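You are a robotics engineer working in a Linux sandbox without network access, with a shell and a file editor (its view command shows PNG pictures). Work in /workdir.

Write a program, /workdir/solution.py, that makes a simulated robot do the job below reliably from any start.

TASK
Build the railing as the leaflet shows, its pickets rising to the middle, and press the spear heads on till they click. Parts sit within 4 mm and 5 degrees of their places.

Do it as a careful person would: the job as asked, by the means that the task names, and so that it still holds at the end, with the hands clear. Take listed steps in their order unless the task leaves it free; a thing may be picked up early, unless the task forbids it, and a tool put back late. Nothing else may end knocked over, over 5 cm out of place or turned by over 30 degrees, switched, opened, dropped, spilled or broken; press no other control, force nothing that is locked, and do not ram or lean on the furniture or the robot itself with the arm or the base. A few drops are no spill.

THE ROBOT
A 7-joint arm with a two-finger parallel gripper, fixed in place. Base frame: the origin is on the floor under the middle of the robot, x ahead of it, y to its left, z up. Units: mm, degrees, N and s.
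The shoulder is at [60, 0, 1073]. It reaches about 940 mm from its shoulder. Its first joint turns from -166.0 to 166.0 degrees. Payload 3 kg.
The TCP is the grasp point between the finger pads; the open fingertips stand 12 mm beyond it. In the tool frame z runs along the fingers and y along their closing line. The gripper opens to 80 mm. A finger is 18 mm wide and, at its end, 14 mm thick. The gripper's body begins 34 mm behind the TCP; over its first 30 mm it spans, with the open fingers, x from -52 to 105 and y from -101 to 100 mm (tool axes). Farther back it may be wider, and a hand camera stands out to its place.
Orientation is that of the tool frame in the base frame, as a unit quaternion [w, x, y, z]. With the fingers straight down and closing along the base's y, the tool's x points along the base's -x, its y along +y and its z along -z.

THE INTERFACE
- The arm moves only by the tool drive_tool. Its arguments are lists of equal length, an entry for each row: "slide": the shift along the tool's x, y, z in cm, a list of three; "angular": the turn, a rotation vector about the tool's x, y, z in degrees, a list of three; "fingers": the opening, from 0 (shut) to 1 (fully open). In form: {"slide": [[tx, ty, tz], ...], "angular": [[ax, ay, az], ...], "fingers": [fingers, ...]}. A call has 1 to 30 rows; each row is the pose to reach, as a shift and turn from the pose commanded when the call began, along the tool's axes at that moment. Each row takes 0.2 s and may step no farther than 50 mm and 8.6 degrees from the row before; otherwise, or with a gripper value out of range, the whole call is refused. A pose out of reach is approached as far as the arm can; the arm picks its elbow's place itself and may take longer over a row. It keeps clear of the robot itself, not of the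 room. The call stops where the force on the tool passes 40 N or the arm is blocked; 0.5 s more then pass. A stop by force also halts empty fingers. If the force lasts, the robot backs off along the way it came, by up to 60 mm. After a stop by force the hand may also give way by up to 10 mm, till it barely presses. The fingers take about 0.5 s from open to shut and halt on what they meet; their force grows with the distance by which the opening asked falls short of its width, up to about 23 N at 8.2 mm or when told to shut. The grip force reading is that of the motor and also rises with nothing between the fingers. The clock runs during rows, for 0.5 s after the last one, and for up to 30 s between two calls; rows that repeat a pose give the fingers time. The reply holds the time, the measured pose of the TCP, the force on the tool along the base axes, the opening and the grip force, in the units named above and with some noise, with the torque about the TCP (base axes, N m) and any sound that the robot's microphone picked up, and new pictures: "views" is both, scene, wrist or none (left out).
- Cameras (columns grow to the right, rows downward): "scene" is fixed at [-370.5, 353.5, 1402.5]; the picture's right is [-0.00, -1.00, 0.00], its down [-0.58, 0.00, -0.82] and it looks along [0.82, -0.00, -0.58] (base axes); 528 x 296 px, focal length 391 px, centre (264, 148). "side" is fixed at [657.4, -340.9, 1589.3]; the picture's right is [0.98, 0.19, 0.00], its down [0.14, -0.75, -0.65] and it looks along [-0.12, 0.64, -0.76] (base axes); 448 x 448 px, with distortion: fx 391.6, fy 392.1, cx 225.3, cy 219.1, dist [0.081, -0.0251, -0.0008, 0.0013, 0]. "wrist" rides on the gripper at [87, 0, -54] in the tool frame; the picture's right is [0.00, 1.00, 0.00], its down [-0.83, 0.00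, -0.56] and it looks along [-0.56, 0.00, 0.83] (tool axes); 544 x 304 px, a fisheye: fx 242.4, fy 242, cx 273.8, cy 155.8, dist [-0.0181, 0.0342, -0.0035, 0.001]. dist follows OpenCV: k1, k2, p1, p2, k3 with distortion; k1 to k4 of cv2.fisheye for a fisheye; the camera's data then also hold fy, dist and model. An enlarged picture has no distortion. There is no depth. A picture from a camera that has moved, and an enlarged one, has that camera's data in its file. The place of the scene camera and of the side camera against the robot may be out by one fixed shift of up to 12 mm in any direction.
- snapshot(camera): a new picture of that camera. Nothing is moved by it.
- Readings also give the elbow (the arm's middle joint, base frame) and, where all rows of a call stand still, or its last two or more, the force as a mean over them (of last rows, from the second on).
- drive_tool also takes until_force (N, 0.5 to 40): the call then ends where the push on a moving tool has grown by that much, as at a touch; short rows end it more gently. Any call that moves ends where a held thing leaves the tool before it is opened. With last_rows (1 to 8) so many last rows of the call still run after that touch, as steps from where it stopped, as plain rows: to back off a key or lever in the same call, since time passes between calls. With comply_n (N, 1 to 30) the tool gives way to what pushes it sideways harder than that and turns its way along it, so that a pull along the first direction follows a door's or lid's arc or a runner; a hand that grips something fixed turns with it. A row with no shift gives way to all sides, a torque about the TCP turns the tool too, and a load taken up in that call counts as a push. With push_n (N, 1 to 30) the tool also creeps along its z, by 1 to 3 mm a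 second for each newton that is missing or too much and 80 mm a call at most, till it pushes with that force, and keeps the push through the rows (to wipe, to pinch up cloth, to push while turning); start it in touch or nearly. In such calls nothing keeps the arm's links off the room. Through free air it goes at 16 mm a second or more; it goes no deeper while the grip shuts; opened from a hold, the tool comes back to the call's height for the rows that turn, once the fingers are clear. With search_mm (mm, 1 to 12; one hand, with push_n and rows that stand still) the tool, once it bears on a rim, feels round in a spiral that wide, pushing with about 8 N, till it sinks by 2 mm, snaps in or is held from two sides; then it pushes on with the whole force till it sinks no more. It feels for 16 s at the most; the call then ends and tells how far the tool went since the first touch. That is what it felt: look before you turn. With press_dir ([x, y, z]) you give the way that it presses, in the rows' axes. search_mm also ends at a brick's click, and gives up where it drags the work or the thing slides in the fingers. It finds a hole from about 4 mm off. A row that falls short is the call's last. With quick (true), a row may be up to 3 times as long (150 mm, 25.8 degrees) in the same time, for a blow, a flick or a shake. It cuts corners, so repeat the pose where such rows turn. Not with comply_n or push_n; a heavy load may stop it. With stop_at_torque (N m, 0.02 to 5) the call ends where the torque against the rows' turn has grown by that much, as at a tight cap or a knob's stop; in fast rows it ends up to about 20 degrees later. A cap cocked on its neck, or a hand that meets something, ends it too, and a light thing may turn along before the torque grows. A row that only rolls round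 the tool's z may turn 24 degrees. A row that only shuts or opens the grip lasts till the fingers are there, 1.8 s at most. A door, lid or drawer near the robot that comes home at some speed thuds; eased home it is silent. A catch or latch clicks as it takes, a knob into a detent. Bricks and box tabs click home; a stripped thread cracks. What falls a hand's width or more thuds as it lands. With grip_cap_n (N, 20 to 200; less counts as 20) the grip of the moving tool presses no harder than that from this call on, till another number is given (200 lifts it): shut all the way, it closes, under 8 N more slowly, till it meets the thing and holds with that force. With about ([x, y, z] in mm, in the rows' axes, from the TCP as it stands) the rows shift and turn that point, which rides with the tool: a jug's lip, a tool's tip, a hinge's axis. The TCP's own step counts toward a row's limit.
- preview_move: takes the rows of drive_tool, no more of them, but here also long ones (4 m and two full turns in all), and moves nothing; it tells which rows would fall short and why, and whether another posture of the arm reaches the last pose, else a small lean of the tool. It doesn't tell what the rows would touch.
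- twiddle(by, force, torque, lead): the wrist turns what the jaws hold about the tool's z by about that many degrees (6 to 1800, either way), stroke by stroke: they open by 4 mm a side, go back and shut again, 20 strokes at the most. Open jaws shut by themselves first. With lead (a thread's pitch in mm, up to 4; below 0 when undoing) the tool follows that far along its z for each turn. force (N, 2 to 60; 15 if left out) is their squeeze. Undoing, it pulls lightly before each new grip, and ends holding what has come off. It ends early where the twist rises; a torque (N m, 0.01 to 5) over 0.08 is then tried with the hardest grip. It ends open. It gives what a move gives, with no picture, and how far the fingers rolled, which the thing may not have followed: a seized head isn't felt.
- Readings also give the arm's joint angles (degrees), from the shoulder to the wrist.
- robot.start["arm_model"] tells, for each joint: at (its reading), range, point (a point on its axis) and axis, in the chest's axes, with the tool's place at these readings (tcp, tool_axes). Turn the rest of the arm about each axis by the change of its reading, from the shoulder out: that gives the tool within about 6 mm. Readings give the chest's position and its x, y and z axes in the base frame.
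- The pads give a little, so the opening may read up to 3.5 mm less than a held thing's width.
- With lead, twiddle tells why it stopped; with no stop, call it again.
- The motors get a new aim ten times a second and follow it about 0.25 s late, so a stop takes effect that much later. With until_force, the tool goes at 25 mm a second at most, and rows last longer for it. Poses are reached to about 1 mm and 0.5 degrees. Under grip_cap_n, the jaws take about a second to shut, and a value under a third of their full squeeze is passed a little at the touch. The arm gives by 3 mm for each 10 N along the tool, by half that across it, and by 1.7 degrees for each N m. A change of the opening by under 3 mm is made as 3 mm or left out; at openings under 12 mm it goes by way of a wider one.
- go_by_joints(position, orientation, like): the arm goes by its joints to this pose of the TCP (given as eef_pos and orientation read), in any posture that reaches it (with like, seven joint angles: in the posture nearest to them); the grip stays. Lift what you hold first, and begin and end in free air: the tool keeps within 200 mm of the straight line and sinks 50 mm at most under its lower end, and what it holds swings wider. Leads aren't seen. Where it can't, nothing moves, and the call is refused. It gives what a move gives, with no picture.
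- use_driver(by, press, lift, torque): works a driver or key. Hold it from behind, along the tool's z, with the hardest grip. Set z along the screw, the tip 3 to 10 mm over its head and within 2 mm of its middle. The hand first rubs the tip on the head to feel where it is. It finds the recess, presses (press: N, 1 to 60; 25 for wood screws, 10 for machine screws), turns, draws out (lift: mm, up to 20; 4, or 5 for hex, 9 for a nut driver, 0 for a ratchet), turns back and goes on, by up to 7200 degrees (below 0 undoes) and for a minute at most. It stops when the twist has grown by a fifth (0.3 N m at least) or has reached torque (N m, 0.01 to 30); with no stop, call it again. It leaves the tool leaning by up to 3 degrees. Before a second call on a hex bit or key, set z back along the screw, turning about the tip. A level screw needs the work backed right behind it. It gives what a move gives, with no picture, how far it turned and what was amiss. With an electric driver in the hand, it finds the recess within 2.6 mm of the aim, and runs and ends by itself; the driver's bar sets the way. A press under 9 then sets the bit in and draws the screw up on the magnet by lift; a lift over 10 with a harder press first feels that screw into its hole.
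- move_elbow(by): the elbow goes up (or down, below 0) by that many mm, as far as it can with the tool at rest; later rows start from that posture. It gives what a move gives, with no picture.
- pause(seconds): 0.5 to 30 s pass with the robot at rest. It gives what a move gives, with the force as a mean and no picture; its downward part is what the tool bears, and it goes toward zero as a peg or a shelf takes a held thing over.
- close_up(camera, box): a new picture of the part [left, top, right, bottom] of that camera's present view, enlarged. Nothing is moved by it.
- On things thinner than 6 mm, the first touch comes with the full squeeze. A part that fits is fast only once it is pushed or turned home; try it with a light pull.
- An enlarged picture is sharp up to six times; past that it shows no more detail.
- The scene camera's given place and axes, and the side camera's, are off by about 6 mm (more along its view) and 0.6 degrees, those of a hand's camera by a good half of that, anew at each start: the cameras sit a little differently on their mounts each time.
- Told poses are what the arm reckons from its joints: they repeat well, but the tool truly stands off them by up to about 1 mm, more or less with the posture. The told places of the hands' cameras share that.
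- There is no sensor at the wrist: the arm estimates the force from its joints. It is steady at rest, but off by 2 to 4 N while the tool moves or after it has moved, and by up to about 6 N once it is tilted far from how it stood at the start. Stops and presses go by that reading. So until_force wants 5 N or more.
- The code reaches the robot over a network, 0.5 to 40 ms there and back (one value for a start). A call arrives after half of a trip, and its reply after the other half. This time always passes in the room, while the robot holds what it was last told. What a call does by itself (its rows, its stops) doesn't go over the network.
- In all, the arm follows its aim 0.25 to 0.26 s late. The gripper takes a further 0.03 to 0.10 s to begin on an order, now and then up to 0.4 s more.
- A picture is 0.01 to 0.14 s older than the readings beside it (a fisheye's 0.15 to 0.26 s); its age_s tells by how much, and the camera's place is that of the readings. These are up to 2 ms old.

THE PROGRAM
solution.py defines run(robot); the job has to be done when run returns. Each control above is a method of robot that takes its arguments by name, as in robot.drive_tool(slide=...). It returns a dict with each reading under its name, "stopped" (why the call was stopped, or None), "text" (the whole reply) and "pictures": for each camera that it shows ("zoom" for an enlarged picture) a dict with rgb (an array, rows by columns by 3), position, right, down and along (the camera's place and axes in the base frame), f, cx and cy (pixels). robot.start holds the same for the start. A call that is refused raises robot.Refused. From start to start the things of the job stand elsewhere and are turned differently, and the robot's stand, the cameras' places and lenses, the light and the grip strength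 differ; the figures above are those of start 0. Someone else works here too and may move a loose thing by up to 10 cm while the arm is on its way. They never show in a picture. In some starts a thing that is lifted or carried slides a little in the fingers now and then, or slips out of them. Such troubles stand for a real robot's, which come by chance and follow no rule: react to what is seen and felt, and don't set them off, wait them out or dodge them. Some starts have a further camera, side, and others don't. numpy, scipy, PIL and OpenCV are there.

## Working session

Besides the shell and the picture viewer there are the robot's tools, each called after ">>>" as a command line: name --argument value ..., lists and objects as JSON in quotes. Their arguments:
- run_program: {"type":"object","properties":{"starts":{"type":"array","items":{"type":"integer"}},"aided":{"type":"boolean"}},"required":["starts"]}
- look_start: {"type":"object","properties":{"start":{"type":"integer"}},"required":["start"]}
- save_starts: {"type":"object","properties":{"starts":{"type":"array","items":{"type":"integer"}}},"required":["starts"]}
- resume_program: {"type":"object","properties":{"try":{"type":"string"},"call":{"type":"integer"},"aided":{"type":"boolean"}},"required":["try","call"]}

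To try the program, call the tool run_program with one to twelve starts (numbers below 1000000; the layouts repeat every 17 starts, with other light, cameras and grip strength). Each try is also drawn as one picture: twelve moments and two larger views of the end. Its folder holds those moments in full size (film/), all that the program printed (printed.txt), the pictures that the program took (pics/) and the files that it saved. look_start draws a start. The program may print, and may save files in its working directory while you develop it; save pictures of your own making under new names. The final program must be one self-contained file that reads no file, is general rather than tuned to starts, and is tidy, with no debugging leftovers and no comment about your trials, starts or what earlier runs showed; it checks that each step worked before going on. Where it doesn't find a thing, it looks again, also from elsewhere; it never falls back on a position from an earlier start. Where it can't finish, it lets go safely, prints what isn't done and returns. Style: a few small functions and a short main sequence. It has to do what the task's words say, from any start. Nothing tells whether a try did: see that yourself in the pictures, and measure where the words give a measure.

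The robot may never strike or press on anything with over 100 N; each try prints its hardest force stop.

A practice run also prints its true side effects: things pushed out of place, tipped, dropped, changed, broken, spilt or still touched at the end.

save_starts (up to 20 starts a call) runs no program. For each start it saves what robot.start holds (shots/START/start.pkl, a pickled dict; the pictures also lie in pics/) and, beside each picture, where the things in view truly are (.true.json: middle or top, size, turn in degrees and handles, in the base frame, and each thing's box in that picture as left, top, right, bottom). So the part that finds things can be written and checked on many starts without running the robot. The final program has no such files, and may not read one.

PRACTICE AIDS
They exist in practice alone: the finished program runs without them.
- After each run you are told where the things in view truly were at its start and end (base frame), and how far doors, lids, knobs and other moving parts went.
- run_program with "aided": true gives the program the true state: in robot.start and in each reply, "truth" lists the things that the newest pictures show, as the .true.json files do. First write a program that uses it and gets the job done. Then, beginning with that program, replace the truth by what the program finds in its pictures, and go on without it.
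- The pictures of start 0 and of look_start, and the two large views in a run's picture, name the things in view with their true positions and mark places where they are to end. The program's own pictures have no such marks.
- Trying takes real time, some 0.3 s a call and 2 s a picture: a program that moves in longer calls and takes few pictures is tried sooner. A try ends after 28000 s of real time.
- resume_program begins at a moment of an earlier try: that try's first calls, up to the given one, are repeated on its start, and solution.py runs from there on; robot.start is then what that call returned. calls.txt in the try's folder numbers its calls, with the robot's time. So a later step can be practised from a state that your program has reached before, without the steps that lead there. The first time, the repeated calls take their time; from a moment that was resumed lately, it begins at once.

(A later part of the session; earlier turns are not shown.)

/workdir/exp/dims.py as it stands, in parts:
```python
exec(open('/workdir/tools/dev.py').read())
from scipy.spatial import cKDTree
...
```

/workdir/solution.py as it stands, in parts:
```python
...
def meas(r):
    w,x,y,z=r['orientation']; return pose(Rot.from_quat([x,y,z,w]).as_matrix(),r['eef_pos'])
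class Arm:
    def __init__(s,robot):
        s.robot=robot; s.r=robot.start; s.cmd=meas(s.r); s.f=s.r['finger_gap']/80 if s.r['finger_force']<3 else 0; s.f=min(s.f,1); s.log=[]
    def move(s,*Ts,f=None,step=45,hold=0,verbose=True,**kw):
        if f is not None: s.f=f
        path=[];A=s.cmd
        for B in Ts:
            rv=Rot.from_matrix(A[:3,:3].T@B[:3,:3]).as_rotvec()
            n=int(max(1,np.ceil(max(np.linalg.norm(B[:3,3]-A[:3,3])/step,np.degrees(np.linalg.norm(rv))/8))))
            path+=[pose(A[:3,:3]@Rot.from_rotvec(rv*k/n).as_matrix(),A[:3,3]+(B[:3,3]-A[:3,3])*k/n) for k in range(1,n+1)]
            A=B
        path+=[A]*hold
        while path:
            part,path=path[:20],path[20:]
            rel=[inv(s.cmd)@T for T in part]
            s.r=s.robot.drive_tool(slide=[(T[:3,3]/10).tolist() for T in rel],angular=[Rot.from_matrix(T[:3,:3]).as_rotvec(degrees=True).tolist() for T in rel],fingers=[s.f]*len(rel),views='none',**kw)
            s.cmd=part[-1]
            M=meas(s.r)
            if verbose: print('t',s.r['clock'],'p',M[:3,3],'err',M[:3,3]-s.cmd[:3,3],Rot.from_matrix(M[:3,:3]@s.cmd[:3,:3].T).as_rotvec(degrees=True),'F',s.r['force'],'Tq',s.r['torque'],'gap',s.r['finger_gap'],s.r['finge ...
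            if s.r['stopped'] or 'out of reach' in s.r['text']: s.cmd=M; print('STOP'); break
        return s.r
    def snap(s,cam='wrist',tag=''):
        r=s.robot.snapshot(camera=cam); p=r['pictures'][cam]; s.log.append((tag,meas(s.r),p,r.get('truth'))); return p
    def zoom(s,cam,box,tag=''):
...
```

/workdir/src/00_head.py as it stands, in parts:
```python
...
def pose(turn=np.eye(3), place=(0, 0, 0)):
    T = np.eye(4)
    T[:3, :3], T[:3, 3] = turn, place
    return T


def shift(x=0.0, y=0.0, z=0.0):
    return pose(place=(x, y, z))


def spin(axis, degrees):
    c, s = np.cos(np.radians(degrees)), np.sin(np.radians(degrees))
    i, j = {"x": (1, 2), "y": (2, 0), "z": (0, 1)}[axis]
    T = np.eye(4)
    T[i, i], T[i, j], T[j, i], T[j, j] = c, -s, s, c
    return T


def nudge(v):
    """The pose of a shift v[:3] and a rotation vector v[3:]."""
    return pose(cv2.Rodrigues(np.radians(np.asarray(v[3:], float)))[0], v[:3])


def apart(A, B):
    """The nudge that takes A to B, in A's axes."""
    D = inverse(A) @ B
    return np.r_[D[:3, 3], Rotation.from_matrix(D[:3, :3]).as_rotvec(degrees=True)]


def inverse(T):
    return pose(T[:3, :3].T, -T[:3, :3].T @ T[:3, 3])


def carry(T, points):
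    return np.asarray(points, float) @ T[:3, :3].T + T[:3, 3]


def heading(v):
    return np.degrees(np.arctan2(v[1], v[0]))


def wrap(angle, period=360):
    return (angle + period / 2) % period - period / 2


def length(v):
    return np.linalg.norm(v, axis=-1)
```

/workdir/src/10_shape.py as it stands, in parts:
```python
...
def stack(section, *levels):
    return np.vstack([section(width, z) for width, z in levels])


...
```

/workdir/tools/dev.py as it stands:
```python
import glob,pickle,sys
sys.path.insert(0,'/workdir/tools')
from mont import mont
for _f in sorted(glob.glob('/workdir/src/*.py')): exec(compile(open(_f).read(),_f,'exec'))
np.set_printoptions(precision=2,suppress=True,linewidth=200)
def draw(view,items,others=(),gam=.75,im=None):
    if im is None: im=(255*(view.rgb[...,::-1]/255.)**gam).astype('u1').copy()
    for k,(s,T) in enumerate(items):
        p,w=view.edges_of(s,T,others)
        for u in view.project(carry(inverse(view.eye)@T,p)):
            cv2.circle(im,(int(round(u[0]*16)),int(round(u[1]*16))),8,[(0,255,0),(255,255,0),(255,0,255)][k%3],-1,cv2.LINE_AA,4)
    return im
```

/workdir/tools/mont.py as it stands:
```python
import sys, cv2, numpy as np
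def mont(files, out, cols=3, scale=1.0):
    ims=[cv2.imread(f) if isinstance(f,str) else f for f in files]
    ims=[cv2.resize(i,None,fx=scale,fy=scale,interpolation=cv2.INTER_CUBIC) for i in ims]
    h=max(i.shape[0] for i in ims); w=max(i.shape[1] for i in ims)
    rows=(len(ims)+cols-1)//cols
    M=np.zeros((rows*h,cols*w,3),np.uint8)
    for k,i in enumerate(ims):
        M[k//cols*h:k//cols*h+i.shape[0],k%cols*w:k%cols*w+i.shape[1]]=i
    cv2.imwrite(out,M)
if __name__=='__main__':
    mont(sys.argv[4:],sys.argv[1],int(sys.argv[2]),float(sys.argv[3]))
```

View /workdir/tmp/a.png

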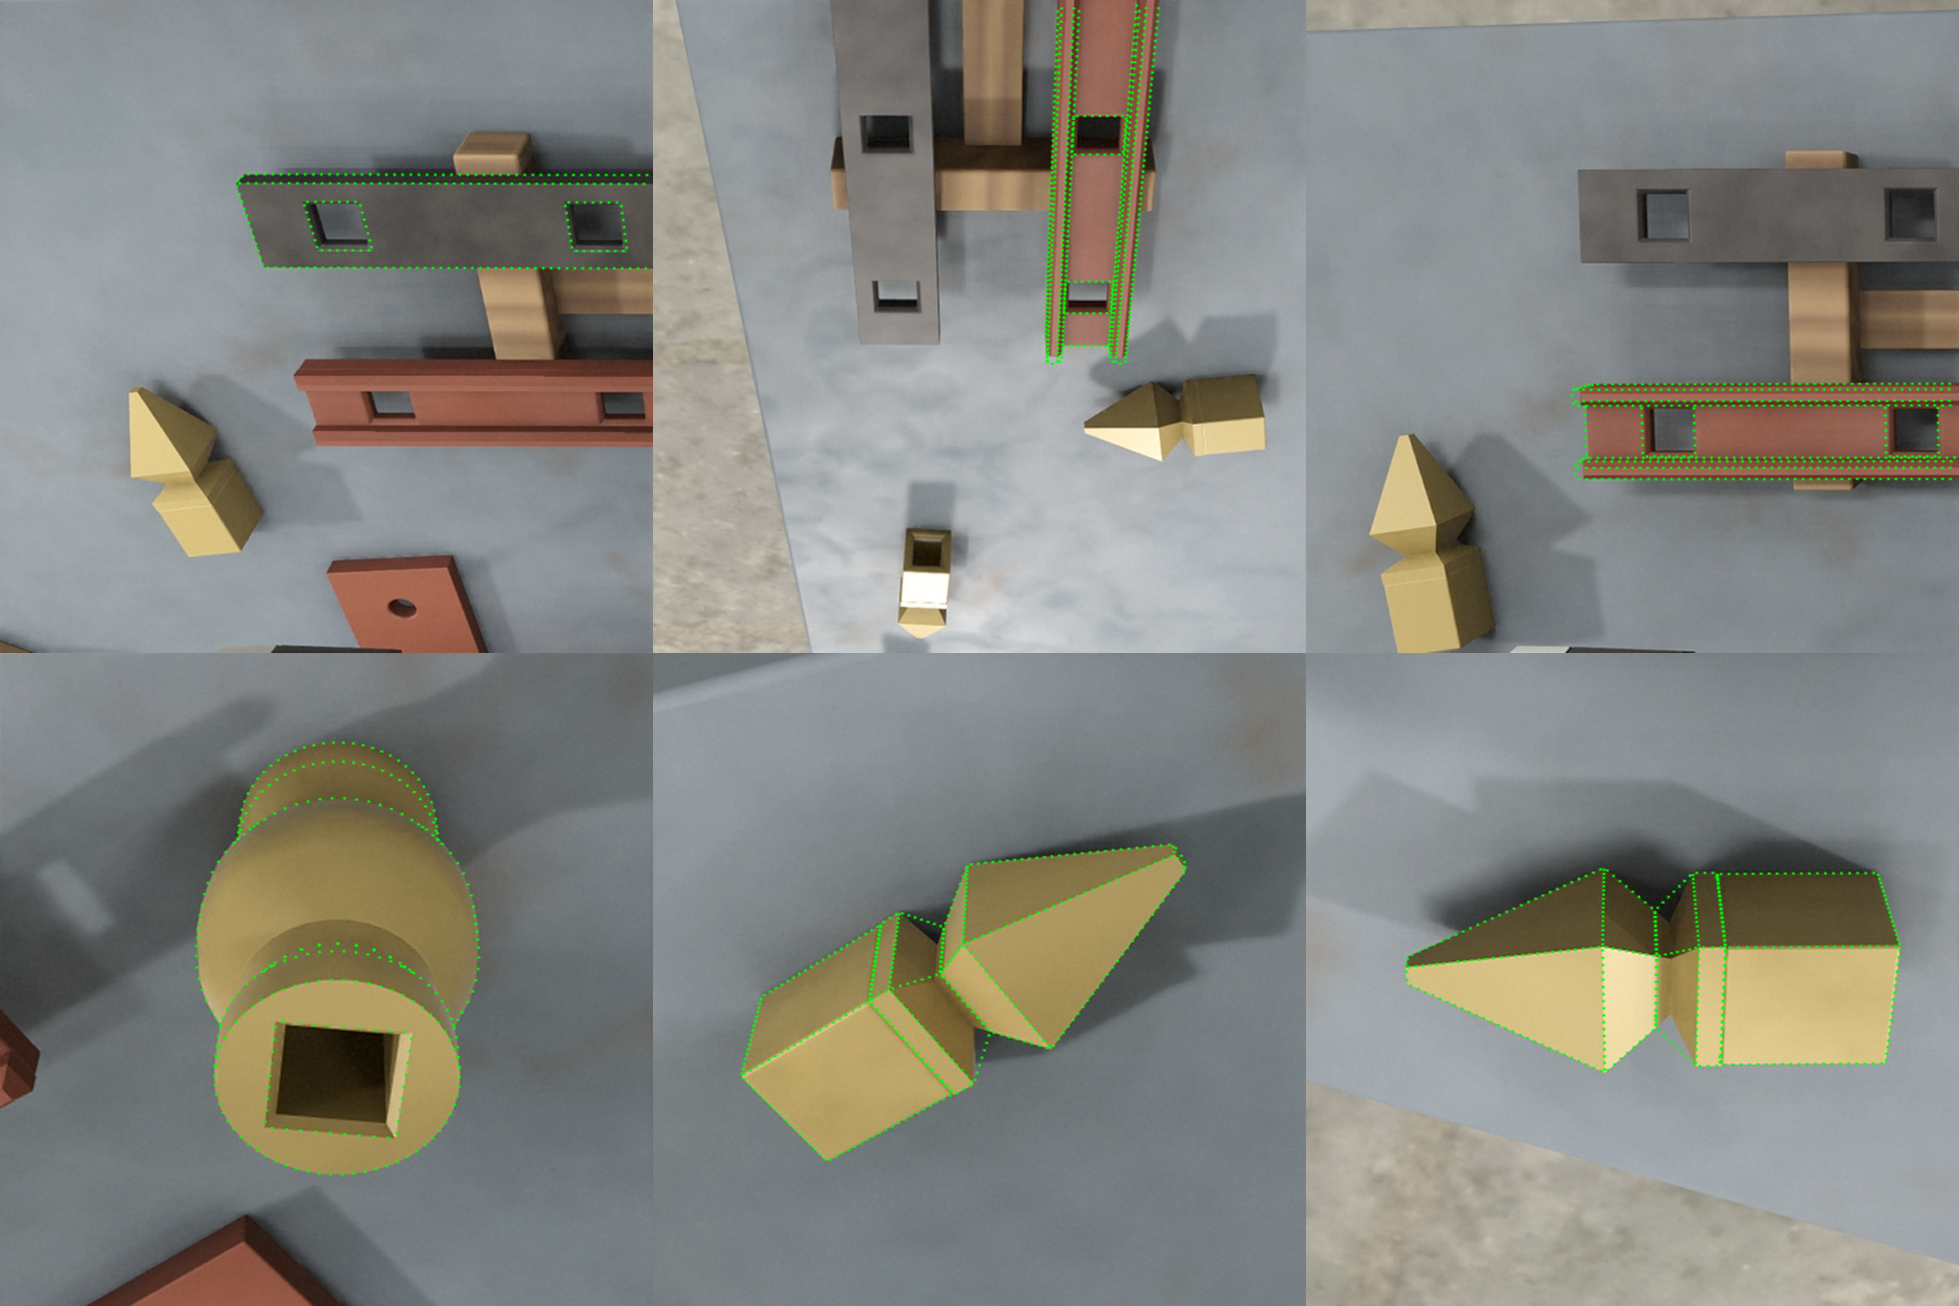

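```bash
cd /workdir; cat > src/40_chain.py <<'E'
# ---------------------------------------------------------------- kinematics

class Chain:
    """The arm's kinematics, for many postures at once."""

    def __init__(self, start):
        model = start["arm_model"]
        chest = pose(np.array(start["chest axes"]).T, start["chest position"])
        self.at = np.array(model["at"])
        self.low, self.high = np.array(model["range"]).T
        self.points = carry(chest, model["point"])
        self.axes = np.array(model["axis"]) @ chest[:3, :3].T
        self.axes /= length(self.axes)[:, None]
        self.tool = chest @ pose(Rotation.from_matrix(np.array(model["tool_axes"]).T).as_matrix(), model["tcp"])
        self.shoulder = self.points[0]

    def links(self, q):
        """How each link has moved from the model's posture."""
        angle = np.radians(q - self.at)
        moved, T = [], np.eye(4)
        for i, (axis, point) in enumerate(zip(self.axes, self.points)):
            K = np.zeros((4, 4))
            K[:3, :3], K[:3, 3] = np.cross(np.eye(3), axis), np.cross(point, axis)
            a = angle[:, i, None, None]
            T = T @ (np.eye(4) + np.sin(a) * K + (1 - np.cos(a)) * (K @ K))
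            moved.append(T)
        return np.stack(moved, 1)

    def tools(self, q):
        return self.links(q)[:, -1] @ self.tool

    def leeway(self, q):
        """The degrees left to the nearest joint limit."""
        return np.minimum(q - self.low, self.high - q).min(-1)

    def strain(self, q):
        """The awkwardness of postures (joints near their ends, elbow aside), and its gradient."""
        low, high = np.exp((self.low - q) / 12), np.exp((q - self.high) / 12)
        aside = q * np.array([0, 0, 1, 0, 0.1, 0, 0]) / 90 ** 2 * 0.3
        return (low + high + aside * q).sum(-1), (high - low) / 12 + 2 * aside

    def solve(self, goals, q, rounds=45, ease=1500.0):
        """Postures that reach the goal poses, found from the postures q, and which of them do."""
        q = np.array(q, float)
        for k in range(rounds):
            links = self.links(q)
            tool = links[:, -1] @ self.tool
            axes = np.einsum("njab,jb->nja", links[..., :3, :3], self.axes)
            points = np.einsum("njab,jb->nja", links[..., :3, :3], self.points) + links[..., :3, 3]
            J = np.radians(np.concatenate([np.cross(axes, tool[:, None, :3, 3] - points), 200 * axes], 2))
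            turn = Rotation.from_matrix(goals[:, :3, :3] @ tool[:, :3, :3].transpose(0, 2, 1)).as_rotvec()
            miss = np.c_[goals[:, :3, 3] - tool[:, :3, 3], 200 * turn]
            drift = -self.strain(q)[1] * ease * (k < rounds - 8)
            drift /= np.maximum(1, abs(drift).max(1, keepdims=True) / 4)
            damping = (0.002 + 0.003 * length(miss))[:, None, None] * np.eye(6)
            wanted = miss - np.einsum("nja,nj->na", J, drift)
            step = drift + (J @ np.linalg.solve(J.transpose(0, 2, 1) @ J + damping, wanted[..., None]))[..., 0]
            q = np.clip(q + step / np.maximum(1, abs(step).max(1, keepdims=True) / 20), self.low + 1, self.high - 1)
        return q, length(miss) < 0.5

    def seeds(self, goals):
        """For each goal, postures to search from: the wrist straight, or turned to either side."""
        bearing = heading((goals[:, :3, 3] - self.shoulder).T)
        found = []
        for swing, elbow, twist in ((0, 0, 0), (-20, 25, 100), (20, -25, -100)):
            q = np.tile([0.0, 20, elbow, 110, twist, 50, 0], (len(goals), 1))
            q[:, 0] = bearing + swing
            off = self.tools(q)[:, :3, :3].transpose(0, 2, 1) @ goals[:, :3, :3]
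            roll = np.degrees(np.arctan2(off[:, 1, 0] - off[:, 0, 1], off[:, 0, 0] + off[:, 1, 1]))
            middle = (self.low[6] + self.high[6]) / 2
            q[:, 6] = np.clip(middle + wrap(roll - middle), self.low[6] + 10, self.high[6] - 10)
            found.append(q)
        return np.stack(found, 1)


E
cat > exp/map.py <<'E'
exec(open('/workdir/tools/dev.py').read())
import time
st=pickle.load(open('shots/0/start.pkl','rb')); ch=Chain(st)
print(ch.tools(np.array([[44.3, 27.0, -46.5, 133.3, 37.2, 33.3, -6.5],[67.4, 98.8, -111.2, 122.9, 86.1, 112.5, 118.5]]))[:,:3,3])
DOWN=pose(np.diag([-1.,1,-1]))
def hand(p,az,tilt,roll=0): return shift(*p)@spin('z',az)@spin('y',-tilt)@DOWN@spin('z',roll)
for name,z,tilt,roll in [('horizontal cam up',930,90,180),('80 cam up',930,78,180),('45 cam down',900,45,0),('45 cam up',900,45,180),('45 cam up low',780,45,180),('vertical',1000,0,0),('vertical low',750,0,0)]:
    print(name); rs=range(400,921,40); azs=range(-150,151,15) if tilt else [0]
    G=np.array([hand((60+r,0,z),az,tilt,roll) for r in rs for az in azs]); t=time.time()
    S=ch.seeds(G); q,ok=ch.solve(np.repeat(G,3,0),S.reshape(-1,7))
    c=np.where(ok,ch.strain(q)[0],99).reshape(-1,3); b=c.argmin(1); q=q.reshape(-1,3,7)[np.arange(len(G)),b]; ok=c.min(1)<99
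    lw=np.where(ok,ch.leeway(q),-1).reshape(len(rs),-1); b=b.reshape(len(rs),-1)
    print('   ',''.join(f'{a:5d}' for a in azs),round(time.time()-t,2))
    for r,l,bb in zip(rs,lw,b): print(r,''.join(f'{int(x):4d}{"n+-"[k]}' if x>=0 else '    .' for x,k in zip(l,bb)),end='\n' if tilt else ' ')
E
python3 exp/map.py
```

```text
[[566.46 -47.66 835.13]
 [575.11 -48.58 999.71]]
horizontal cam up
     -150 -135 -120 -105  -90  -75  -60  -45  -30  -15    0   15   30   45   60   75   90  105  120  135  150 0.79
400   51n  58n  58n  49n  39n  29n  20n  12-   5-    .    .    .   5+  12+  20n  29n  39n  49n  58n  58n  51n
440   47n  55n  61n  56n  45n  35n  26n  18n  11-   6-    .   6+  11+  18n  26n  35n  45n  56n  61n  55n  47n
480   42n  50n  56n  62n  52n  42n  32n  24n  17n  10-    .  10+  17+  24n  32n  42n  52n  62n  56n  50n  42n
520   34n  42n  50n  58n  60-  48-  38-  30n  24-   9-    .   9+  24+  30n  38n  48+  60n  58n  50n  42n  34n
560     .  33n  44n  52n  60-  55-  45-  37-  30-   9-    .   9+  30+  37+  45+  55+  60+  52n  44n  33n    .
600     .    .  35n  46-  55-  62-  52-  44-  30-   9-    .   9+  30+  44+  52+  62+  55+  46+  35n    .    .
640     .    .  18n  39-  49-  57-  60-  49-  30-   9-    .   9+  30+  49+  60+  57+  49+  39+  18n    .    .
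680     .    .    .  28-  43-  52-  59-  49-  31-  10-    .  10+  31+  49+  59+  52+  43+  28+    .    .    .
720     .    .    .    .  34-  46-  54-  50-  32-  11-    .  11+  32+  50+  54+  46+  34+    .    .    .    .
760     .    .    .    .  17-  39-  48-  51-  34-  12-    .  12+  34+  51+  48+  39+  17+    .    .    .    .
800     .    .    .    .    .  28-  41-  48-  37-  14-    .  14+  37+  48+  41+  28+    .    .    .    .    .
840     .    .    .    .    .    .  31-  41-  39-  18-    .  17+  39+  41+  31+    .    .    .    .    .    .
880     .    .    .    .    .    .    .  31-  36-  23-    .  23+  36+  31+    .    .    .    .    .    .    .
920     .    .    .    .    .    .    .    .  23-  24-   6-  24+  23+    .    .    .    .    .    .    .    .
80 cam up
     -150 -135 -120 -105  -90  -75  -60  -45  -30  -15    0   15   30   45   60   75   90  105  120  135  150 0.8
400   61n  62n  54n  45n  35n  26n  18n  10n   5n   1-    .   1+   4+  10+  18n  26n  35n  45n  54n  62n  61n
440   58n  63n  62n  52n  42n  33n  24n  17n  11n   8-    .   8+  11+  17+  24n  33n  42n  52n  62n  63n  58n
480   52n  57n  63n  60n  49n  39n  30n  23n  18n   8-    .   8+  18+  23n  30n  39n  49n  60n  63n  57n  52n
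520   44n  50n  57n  64n  56n  46-  37n  30n  25-   8-    .   8+  25+  30n  37n  46n  56n  64n  57n  50n  44n
560   30n  42n  51n  59n  64-  53-  44-  37-  31-   8-    .   8+  31+  37+  44+  53+  64+  59n  51n  42n  30n
600     .  27n  43n  52n  61-  61-  51-  44-  32-   8-    .   8+  32+  44+  51+  61+  61+  52n  43n  27n    .
640     .    .  31n  45-  55-  62-  59-  52-  32-   9-    .   9+  32+  52+  59+  62+  55+  45+  31n    .    .
680     .    .    .  36-  48-  57-  64-  54-  34-   9-    .   9+  34+  54+  64+  57+  48+  36+    .    .    .
720     .    .    .    .  40-  51-  58-  55-  36-  10-    .  10+  36+  55+  58+  51+  40+    .    .    .    .
760     .    .    .    .  27-  43-  52-  58-  38-  12-    .  12+  38+  58+  52+  43+  27+    .    .    .    .
800     .    .    .    .    .  33-  45-  51-  42-  15-    .  15+  42+  51+  45+  33+    .    .    .    .    .
840     .    .    .    .    .    .  36-  44-  46-  19-    .  19+  46+  44+  36+    .    .    .    .    .    .
880     .    .    .    .    .    .    .  34-  39-  28-   1n  28+  39+  34+    .    .    .    .    .    .    .
920     .    .    .    .    .    .    .    .  25-  23-    .  23+  25+    .    .    .    .    .    .    .    .
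45 cam down
     -150 -135 -120 -105  -90  -75  -60  -45  -30  -15    0   15   30   45   60   75   90  105  120  135  150 0.71
400   17n  10n   2-    .    .    .    .    .  19+  14+  10-  15+  14n  14n  16n  21n  27n  33n  38n  43n  43n
440   17n  10n   6n    .    .    .    .   1+    .    .   8-  19+  20n  20n  23n  28n  33n  40n  46n  51n  45n
480   17n   9n   9n   7n    .    .    .   3+   1+  16+  22-  20+  27+  27n  30n  35n  41n  47n  54n  53n  47n
520   17n   9n   9n   9n   4n    .    .   4+   7+  23+  29-  24+  34+  34+  37+  42n  48n  55n  61n  55n  48n
560   16n   7n   9n  22+   5n   1n    .   3+  11+  29+  28-  30+  41+  41+  44+  49+  56+  64n  64n  57n  50n
600   14n   5n   7n  21+   6n   3n   1n   1+  16+  34+  24+  37+  48+  48+  51+  57+  65+  65n  60n  55-  50n
640    9n   3n   5n  19+   6n   5n   7n  14n  23n  38+  33+  44+  53+  55+  59+  66+  64+  59+  53n  46n  38n
680     .    .   3+  16+   7n  10n  16n  28n  27n  32+  39+  43+  52+  63+  67+  63+  58+  51+  43n  26-    .
720     .    .    .  14+   9n  15n  22n  34n  32n  20n  34+  42+  52+  64+  61+  57+  51+  42+    .    .    .
760     .    .    .    .  23+  19n  26n  36n  37n  25n  33+  42+  53+  58+  55+  49+  41+    .    .    .    .
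800     .    .    .    .    .  21n  29n  37n  44n  39-  35+  43+  53+  51+  47+  40+    .    .    .    .    .
840     .    .    .    .    .    .  31n  38n  44-  43-  37+  44+  45+  43+  37+    .    .    .    .    .    .
880     .    .    .    .    .    .    .  30n  36-  37-  37n  37+  36+  30+    .    .    .    .    .    .    .
920     .    .    .    .    .    .    .    .    .  17-  21n  17+    .    .    .    .    .    .    .    .    .
45 cam up
     -150 -135 -120 -105  -90  -75  -60  -45  -30  -15    0   15   30   45   60   75   90  105  120  135  150 0.7
400   48n  44n  38n  33n  27n  21n  16n  14n  14n  16-   3+  16+  13+  14+  16n  21n  27n  33n  38n  44n  48n
440   56n  52n  46n  40n  33n  28n  23n  20n  20n  19-    .  19+  20+  20+  23n  28n  33n  40n  46n  52n  56n
480   65n  60n  54n  47n  41n  35n  30n  27n  27n  20-    .  20+  27+  27+  30n  35n  41n  47n  54n  60n  65n
520   66n  69n  63+  56n  48n  42n  37-  34-  34-  24-   4-  24+  34+  34+  37n  42n  48n  56n  63n  69n  66n
560   59n  62+  67n  64n  56-  49-  44-  41-  41-  30-  13-  30+  41+  41+  44+  49+  56n  64n  67n  62-  59n
600   50+  55+  60n  65n  65-  57-  51-  48-  48-  37-  24-  37+  48+  48+  51+  57+  65+  65n  60n  55-  50-
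640   38+  46n  53n  59-  64-  66-  59-  55-  53-  44-  32-  43+  53+  56+  59+  63+  64+  59n  53n  46n  38-
680     .  26+  43n  51-  58-  63-  67-  63-  52-  43-  39-  42+  52+  53+  56+  59+  58+  51+  43n  26-    .
720     .    .    .  42-  51-  57-  61-  64-  53-  42-  34-  41+  45+  48+  51+  55+  51+  42+    .    .    .
760     .    .    .    .  41-  49-  55-  58-  53-  42-  33-  30+  37+  42+  46+  49+  41+    .    .    .    .
800     .    .    .    .    .  40-  47-  51-  53-  43-  35-  34n  29+  36+  41+  40+    .    .    .    .    .
840     .    .    .    .    .    .  37-  43-  45-  45-  38-  33n  21+  29+  34+    .    .    .    .    .    .
880     .    .    .    .    .    .    .  30-  36-  37-  36n  28-  11+  19+    .    .    .    .    .    .    .
920     .    .    .    .    .    .    .    .    .  17-  21n   5-    .    .    .    .    .    .    .    .    .
45 cam up low
     -150 -135 -120 -105  -90  -75  -60  -45  -30  -15    0   15   30   45   60   75   90  105  120  135  150 0.89
400   49n  46+  41n  36n  32-  28-  24-  23-  21-   4-    .   4+  21+  23+  24+  28+  32+  36n  41n  46-  49n
440   58+  54+  49n  43-  38-  34-  31-  29-  27-   6-    .   6+  27+  29+  31+  34+  38+  43+  49n  54-  58-
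480   58+  61n  57n  51-  45-  40-  37-  35-  30-   8-    .   8+  30+  35+  37+  40+  45+  51+  57n  61n  58-
520   53n  56n  59-  59-  52-  47-  43-  41-  33-  11-    .  11+  33+  41+  43+  47+  52+  59+  59+  56n  53n
560   47n  50n  54-  57-  60-  54-  50-  48-  37-  15-   3-  15+  37+  48+  50+  54+  60+  57+  54+  50n  47n
600   39n  43n  48-  52-  56-  59-  57-  55-  42-  20-   7-  20+  42+  55+  58+  59+  56+  52+  48+  43n  39n
640   26n  34-  41-  46-  51-  55-  57-  59-  47-  25-  13-  25+  47+  59+  57+  55+  51+  46+  41+  34+  26n
680     .    .  31-  39-  45-  50-  53-  54-  54-  32-  20-  32+  54+  54+  53+  50+  45+  39+  31+    .    .
720     .    .    .  29-  38-  44-  47-  49-  50-  41-  29-  41+  50+  49+  47+  44+  38+  29+    .    .    .
760     .    .    .    .  27-  36-  41-  44-  44-  43-  37-  42+  44+  44+  41+  36+  27+    .    .    .    .
800     .    .    .    .    .  25-  33-  37-  38-  37-  32-  36+  38+  37+  33+  25+    .    .    .    .    .
840     .    .    .    .    .    .  20-  28-  30-  29-  27-  23n  29+  28+  20+    .    .    .    .    .    .
880     .    .    .    .    .    .    .    .  17-  19n  19n  13n  12+    .    .    .    .    .    .    .    .
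920     .    .    .    .    .    .    .    .    .    .    .    .    .    .    .    .    .    .    .    .    .
vertical
        0 0.14
400   22n 440   29n 480   36n 520   44n 560   52n 600   61n 640   71n 680   72n 720   64n 760   54n 800     . 840     . 880     . 920     . vertical low
        0 0.15
400   24+ 440   30+ 480   35n 520   43n 560   51n 600   59n 640   54n 680   49n 720   42n 760   34n 800     . 840     . 880     . 920     . 
```

```bash
cd /workdir; cat > exp/arm.py <<'E'
import pickle
np.set_printoptions(precision=2,suppress=True,linewidth=200)
DOWN=pose(np.diag([-1.,1,-1]))
def hand(p,az,tilt=0,roll=0): return shift(*p)@spin('z',az)@spin('y',-tilt)@DOWN@spin('z',roll)
def look(P,d,az,tilt=0,roll=0):
    T=hand((0,0,0),az,tilt,roll); T[:3,3]=np.array(P)-T[:3,:3]@(np.array([87,0,-54])+d*np.array([-.563,0,.8265])); return T
def meas(r):
    w,x,y,z=r['orientation']; return pose(Rotation.from_quat([x,y,z,w]).as_matrix(),r['eef_pos'])
SKIP=('clock','eef_pos','orientation','force','torque','finger_gap','finger_force','joint angles','elbow','chest position','chest axes',"joints allow a turn about the tool's z of")
class XArm:
    def __init__(s,robot):
        s.robot=robot; s.r=robot.start; s.cmd=meas(s.r); s.f=min(1,s.r['finger_gap']/80) if s.r['finger_force']<8 else 0; s.log=[]; s.ch=Chain(pickle.loads(START0)) if 'arm_model' not in robot.start else Chain(robot.start)
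    def say(s,tag):
        M=meas(s.r); r=s.r
        print(tag,'t',r['clock'],'p',M[:3,3],'err',apart(s.cmd,M),'F',r['force'],'Tq',r['torque'],'gap',r['finger_gap'],r['finger_force'],r['stopped'] or '', *[l for l in r['text'].split('\n') if l.split(':')[0] not in SKIP])
    def go(s,T):
        G=T[None]; S=np.vstack([s.ch.seeds(G)[0],[s.r['joint angles']]]); q,ok=s.ch.solve(np.repeat(G,4,0),S)
        c=np.where(ok,s.ch.strain(q)[0]+1e-3*abs(q-s.r['joint angles']).max(1),99); q=q[c.argmin()]
        x,y,z,w=Rotation.from_matrix(T[:3,:3]).as_quat()
        s.r=s.robot.go_by_joints(position=T[:3,3].tolist(),orientation=[w,x,y,z],like=q.tolist()); s.cmd=T
        s.say('go'); print('      q',q,'got',s.r['joint angles'])
    def move(s,*Ts,f=None,step=45,hold=0,tag='mv',**kw):
        if f is not None: s.f=f
        path=[];A=s.cmd
        for B in Ts or [A]:
            d=apart(A,B); n=int(max(1,np.ceil(max(length(d[:3])/step,length(d[3:])/8))))
            path+=[A@nudge(d*k/n) for k in range(1,n+1)]; A=B
        path+=[A]*hold
        while path:
            part,path=path[:30],path[30:]
            rel=np.array([apart(s.cmd,T) for T in part])
            s.r=s.robot.drive_tool(slide=(rel[:,:3]/10).tolist(),angular=rel[:,3:].tolist(),fingers=[s.f]*len(rel),views='none',**kw)
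            s.cmd=part[-1]; s.say(tag)
            if s.r['stopped'] or 'out of reach' in s.r['text']: s.cmd=meas(s.r); print('STOP'); break
        return s.r
    def up(s,dz,**kw): return s.move(shift(0,0,dz)@s.cmd,**kw)
    def zoom(s,P,z,tag='',cam='wrist'):
        c=s.robot.start['pictures'].get(cam) if cam!='wrist' else None
        if cam=='wrist':
            d=carry(inverse(meas(s.r)),P)-[87,0,-54]; d=np.array([[0,1,0],[-.8265,0,-.563],[-.563,0,.8265]])@d
            rr=np.hypot(d[0],d[1])+1e-9; u=d[:2]/rr*np.arctan2(rr,d[2])*242+[273.8,155.8]; h,w=304,544
        else:
            d=np.array([c['right'],c['down'],c['along']])@(np.array(P)-c['position']); u=d[:2]/d[2]*c['f']+[c['cx'],c['cy']]; h,w=c['rgb'].shape[:2]
        k=w/z/2; kh=k if cam=='wrist' else h/z/2; b=[max(0,u[0]-k),max(0,u[1]-kh),min(w,u[0]+k),min(h,u[1]+kh)]
        r=s.robot.close_up(camera=cam,box=[int(v) for v in b]); p=r['pictures']['zoom']; s.log.append((tag,meas(s.r),p,r.get('truth'))); s.save(); return p
    def save(s): pickle.dump(s.log,open('log.pkl','wb'))
E
cat > tools/xb.sh <<'E'
cat /workdir/src/00*.py /workdir/src/40_chain.py /workdir/exp/arm.py $1 > /workdir/solution.py
E
cat > exp/e2.py <<'E'
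def run(robot):
    a=XArm(robot)
    a.go(look([673,201,770],230,9)); a.move(hold=1); a.zoom([673,201,770],2.7,'ring'); a.zoom([639,238,774],6,'ring')
    a.go(look([673,201,770],230,60)); a.move(hold=1); a.zoom([673,201,770],2.7,'ring'); a.zoom([639,238,774],6,'ring')
    a.go(hand([480,300,1130],35,15)); a.move(hold=1); a.zoom([780,350,850],1.3,'leaflet')
    a.go(hand([540,130,1130],20,15)); a.move(hold=1); a.zoom([780,350,850],1.3,'leaflet')
    u=np.array([np.cos(np.radians(-46.7)),np.sin(np.radians(-46.7)),0]); E=np.array([347,280,759])+140*u
    a.go(shift(0,0,150)@look(E,120,133.3,20)); a.up(-150,hold=1); a.zoom(E,6,'chan'); a.up(150)
    a.go(shift(0,0,150)@look(E,120,43.3,0)); a.up(-150,hold=1); a.zoom(E,6,'chan'); a.up(200)
    # picket
    a.go(hand([219,665,1060],43)); a.move(f=.4,hold=1)
    a.up(-80,hold=1); a.zoom([219,665,940],5,'ptip')
    a.up(-44); a.move(f=0,hold=3); robot.pause(seconds=.5)
    a.up(60,hold=2); a.zoom([219,665,805],6,'pbot'); a.zoom([219,665,930],2,'pall')
    a.up(30)
    a.go(hand([452,370.3,1030],47.25)); a.move(hold=2); a.zoom([452,370,835],6,'pbot','scene'); a.zoom([452,370,835],6,'pbot','side')
    a.move(hand([452,370.3,985],47.25),hold=2); a.zoom([452,370,785],6,'phov')
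    a.up(-60,until_force=10); a.move(hold=2); a.move(f=.4,hold=2); a.up(60,hold=1); a.zoom([452,370,950],5,'pin')
    # collar, dropped from high
    a.go(hand([223,429,950],4.3)); a.move(f=.7); a.up(-164); a.move(f=0,hold=3); a.up(200,hold=2); a.zoom(a.cmd[:3,3]-[0,0,15],4,'collar')
    a.go(hand([452,370.3,1020],47.25)); a.move(hold=2); a.zoom([452,370,970],4,'collar')
    a.up(-85,until_force=10); a.move(f=.6,hold=3); a.up(100,hold=1); a.zoom([452,370,830],3,'collar')
    # bottom rail
    u=np.array([np.cos(np.radians(-42.75)),np.sin(np.radians(-42.75)),0])
    a.go(hand([347,280,950],-46.7)); a.move(f=.55); a.move(hand([347,280,762],-46.7),hold=2); a.move(f=0,hold=3); a.up(30,hold=3); a.zoom([347,280,792],2,'chan');a.up(-30,until_force=10); a.move(f=.55,hold=2); a.up(100)
    a.go(hand([306,242,860],-46.7)); a.move(hand([306,242,760],-46.7),hold=2); a.move(f=0,hold=3); a.up(30,hold=3); a.zoom([306,242,790],2,'flat');a.up(-30,until_force=10); a.move(f=.55,hold=2); a.up(100)
E
sh tools/xb.sh exp/e2.py
```

```text
(no output)
```

>>> run_program --starts '[0]'

```text
start 0: the program ran to its end; ended at 89 s after 74 calls; force stops 0; side effects: none; picture: runs/006_start0/film.png
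truly, at the start (base frame, mm): bottom rail middle [452.0, 371.0, 759.0], turned -43.0 degrees; short picket middle [247.0, 634.0, 830.0], turned -47.0 degrees; medium picket middle [333.0, 541.0, 840.0], turned -47.0 degrees; long picket middle [219.0, 665.0, 850.0], turned -47.0 degrees; medium picket middle [276.0, 603.0, 840.0], turned -47.0 degrees; short picket middle [304.0, 572.0, 830.0], turned -47.0 degrees; cast collar middle [223.0, 429.0, 765.0], turned -176.0 degrees; cast collar middle [582.0, 475.0, 765.0], turned 114.0 degrees; cast collar middle [137.0, 608.0, 765.0], turned -45.0 degrees; channel rail middle [347.0, 280.0, 759.0], turned -47.0 degrees; flat rail middle [306.0, 242.0, 756.0], turned -47.0 degrees; iron ring middle [639.0, 238.0, 774.0], turned -81.0 degrees; iron ring middle [694.0, 247.0, 774.0], turned -81.0 degrees; iron ring middle [652.0, 155.0, 774.0], turned -81.0 degrees; iron ring middle [707.0, 164.0, 774.0], turned -81.0 degrees; spear head middle [575.0, -51.0, 749.0], turned -25.0 degrees
truly, at the end (base frame, mm): bottom rail middle [452.0, 371.0, 759.0], turned -43.0 degrees; short picket middle [248.0, 634.0, 830.0], turned -47.0 degrees; medium picket middle [333.0, 541.0, 840.0], turned -47.0 degrees; long picket middle [452.0, 370.0, 857.0], turned -43.0 degrees; medium picket middle [276.0, 603.0, 840.0], turned -47.0 degrees; short picket middle [305.0, 572.0, 830.0], turned -47.0 degrees; cast collar middle [452.0, 370.0, 803.0], turned -132.0 degrees; cast collar middle [582.0, 475.0, 765.0], turned 114.0 degrees; cast collar middle [137.0, 608.0, 765.0], turned -45.0 degrees; channel rail middle [346.0, 280.0, 759.0], turned -47.0 degrees; flat rail middle [306.0, 242.0, 756.0], turned -47.0 degrees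; iron ring middle [639.0, 238.0, 774.0], turned -81.0 degrees; iron ring middle [694.0, 247.0, 774.0], turned -81.0 degrees; iron ring middle [652.0, 155.0, 774.0], turned -81.0 degrees; iron ring middle [707.0, 164.0, 774.0], turned -81.0 degrees; spear head middle [575.0, -51.0, 749.0], turned -25.0 degrees
6, 2.2, 1.8] Tq [-0.44, 0.28, 0.02] gap 47.7 0.1 
go t 69.2 p [346.7 279.8 950.1] err [ 0.06 -0.36 -0.1  -0.11  0.05  0.22] F [-1.8, 2.7, 2.6] Tq [-0.35, 0.04, 0.19] gap 47.7 0.1 
      q [ 16.93 -15.63  28.62 153.93  11.48  40.43  82.56] got [18.1, -15.6, 27.4, 154.1, 11.1, 40.3, 83.0]
mv t 69.9 p [346.6 280.  950. ] err [ 0.27 -0.29  0.   -0.11  0.05  0.07] F [-1.4, 2.1, 3.1] Tq [-0.31, 0.05, 0.18] gap 43.8 0.0  mean force: [-1.42, 2.14, 3.09]
mv t 71.8 p [346.9 279.9 761.8] err [-0.   -0.14  0.2  -0.11  0.05  0.07] F [0.9, 1.7, 0.6] Tq [-0.23, 0.11, -0.08] gap 43.8 0.1  mean force: [1.37, 0.58, 0.92]
mv t 73.3 p [346.9 279.8 761.9] err [-0.08 -0.21  0.1  -0.11  0.05 -0.03] F [0.9, 0.9, 0.3] Tq [-0.21, 0.11, -0.11] gap 24.0 23.0  mean force: [1.04, 1.33, 0.45]
mv t 74.6 p [346.7 279.5 792. ] err [-0.16 -0.56  0.   -0.11  0.05 -0.03] F [1.7, 0.9, -1.4] Tq [-0.14, 0.3, -0.04] gap 24.0 23.0  mean force: [1.2, 0.48, -1.2]
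mv t 76.4 p [346.6 280.2 762.2] err [ 0.42 -0.15 -0.2  -0.11  0.05 -0.03] F [0.8, -0.9, -1.1] Tq [-0.01, 0.1, 0.18] gap 24.0 22.9 
mv t 77.7 p [346.9 279.7 762. ] err [-0.15 -0.28  0.   -0.11  0.05 -0.03] F [0.1, -0.9, 2.5] Tq [-0.03, 0.03, 0.1] gap 44.0 0.1  mean force: [0.42, -1.04, 1.85]
mv t 78.9 p [346.5 280.2 861.9] err [ 0.49 -0.23  0.1  -0.11  0.05 -0.03] F [-1.5, 1.7, 0.8] Tq [-0.1, -0.16, 0.09] gap 44.0 0.1 
go t 80.0 p [305.8 241.7 860.5] err [-0.08 -0.35 -0.5  -0.21  0.09 -0.03] F [2.7, 1.5, 2.8] Tq [-0.19, 0.19, 0.17] gap 44.0 0.0 
      q [ 26.78  -7.28  19.56 166.05   6.82  20.94  86.52] got [27.5, -7.5, 18.8, 166.3, 7.1, 20.7, 86.3]
mv t 81.5 p [306.2 242.  760.6] err [-0.14  0.15 -0.6  -0.11  0.05 -0.03] F [0.1, -0.3, 1.8] Tq [-0.04, 0.0, 0.0] gap 44.0 0.1  mean force: [0.38, -0.02, 1.42]
mv t 83.0 p [306.2 241.7 759.6] err [-0.36 -0.06  0.4  -0.11  0.05 -0.03] F [0.0, -0.7, 2.4] Tq [-0.01, 0.04, 0.03] gap 24.0 22.9  mean force: [0.17, -0.58, 2.42]
mv t 84.3 p [305.9 242.  790.4] err [ 0.07 -0.07 -0.4  -0.11  0.05 -0.03] F [-0.5, 0.0, -0.3] Tq [0.05, 0.14, -0.06] gap 24.0 22.8  mean force: [-0.87, -0.16, 0.06]
mv t 86.1 p [306.1 241.7 759.8] err [-0.29 -0.13  0.2  -0.11  0.05 -0.03] F [0.1, 0.3, -0.8] Tq [-0.08, 0.12, 0.18] gap 24.0 23.0 
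mv t 87.4 p [306.  241.7 759.8] err [-0.22 -0.21  0.2  -0.11  0.05 -0.03] F [1.7, -1.1, 2.1] Tq [0.03, 0.26, 0.09] gap 44.0 0.1  mean force: [1.26, -0.65, 1.42]
mv t 88.5 p [305.4 241.9 860.2] err [ 0.34 -0.51 -0.2  -0.21  0.09  0.07] F [-0.2, 0.0, 0.5] Tq [0.03, 0.0, -0.02] gap 44.0 0.1
```

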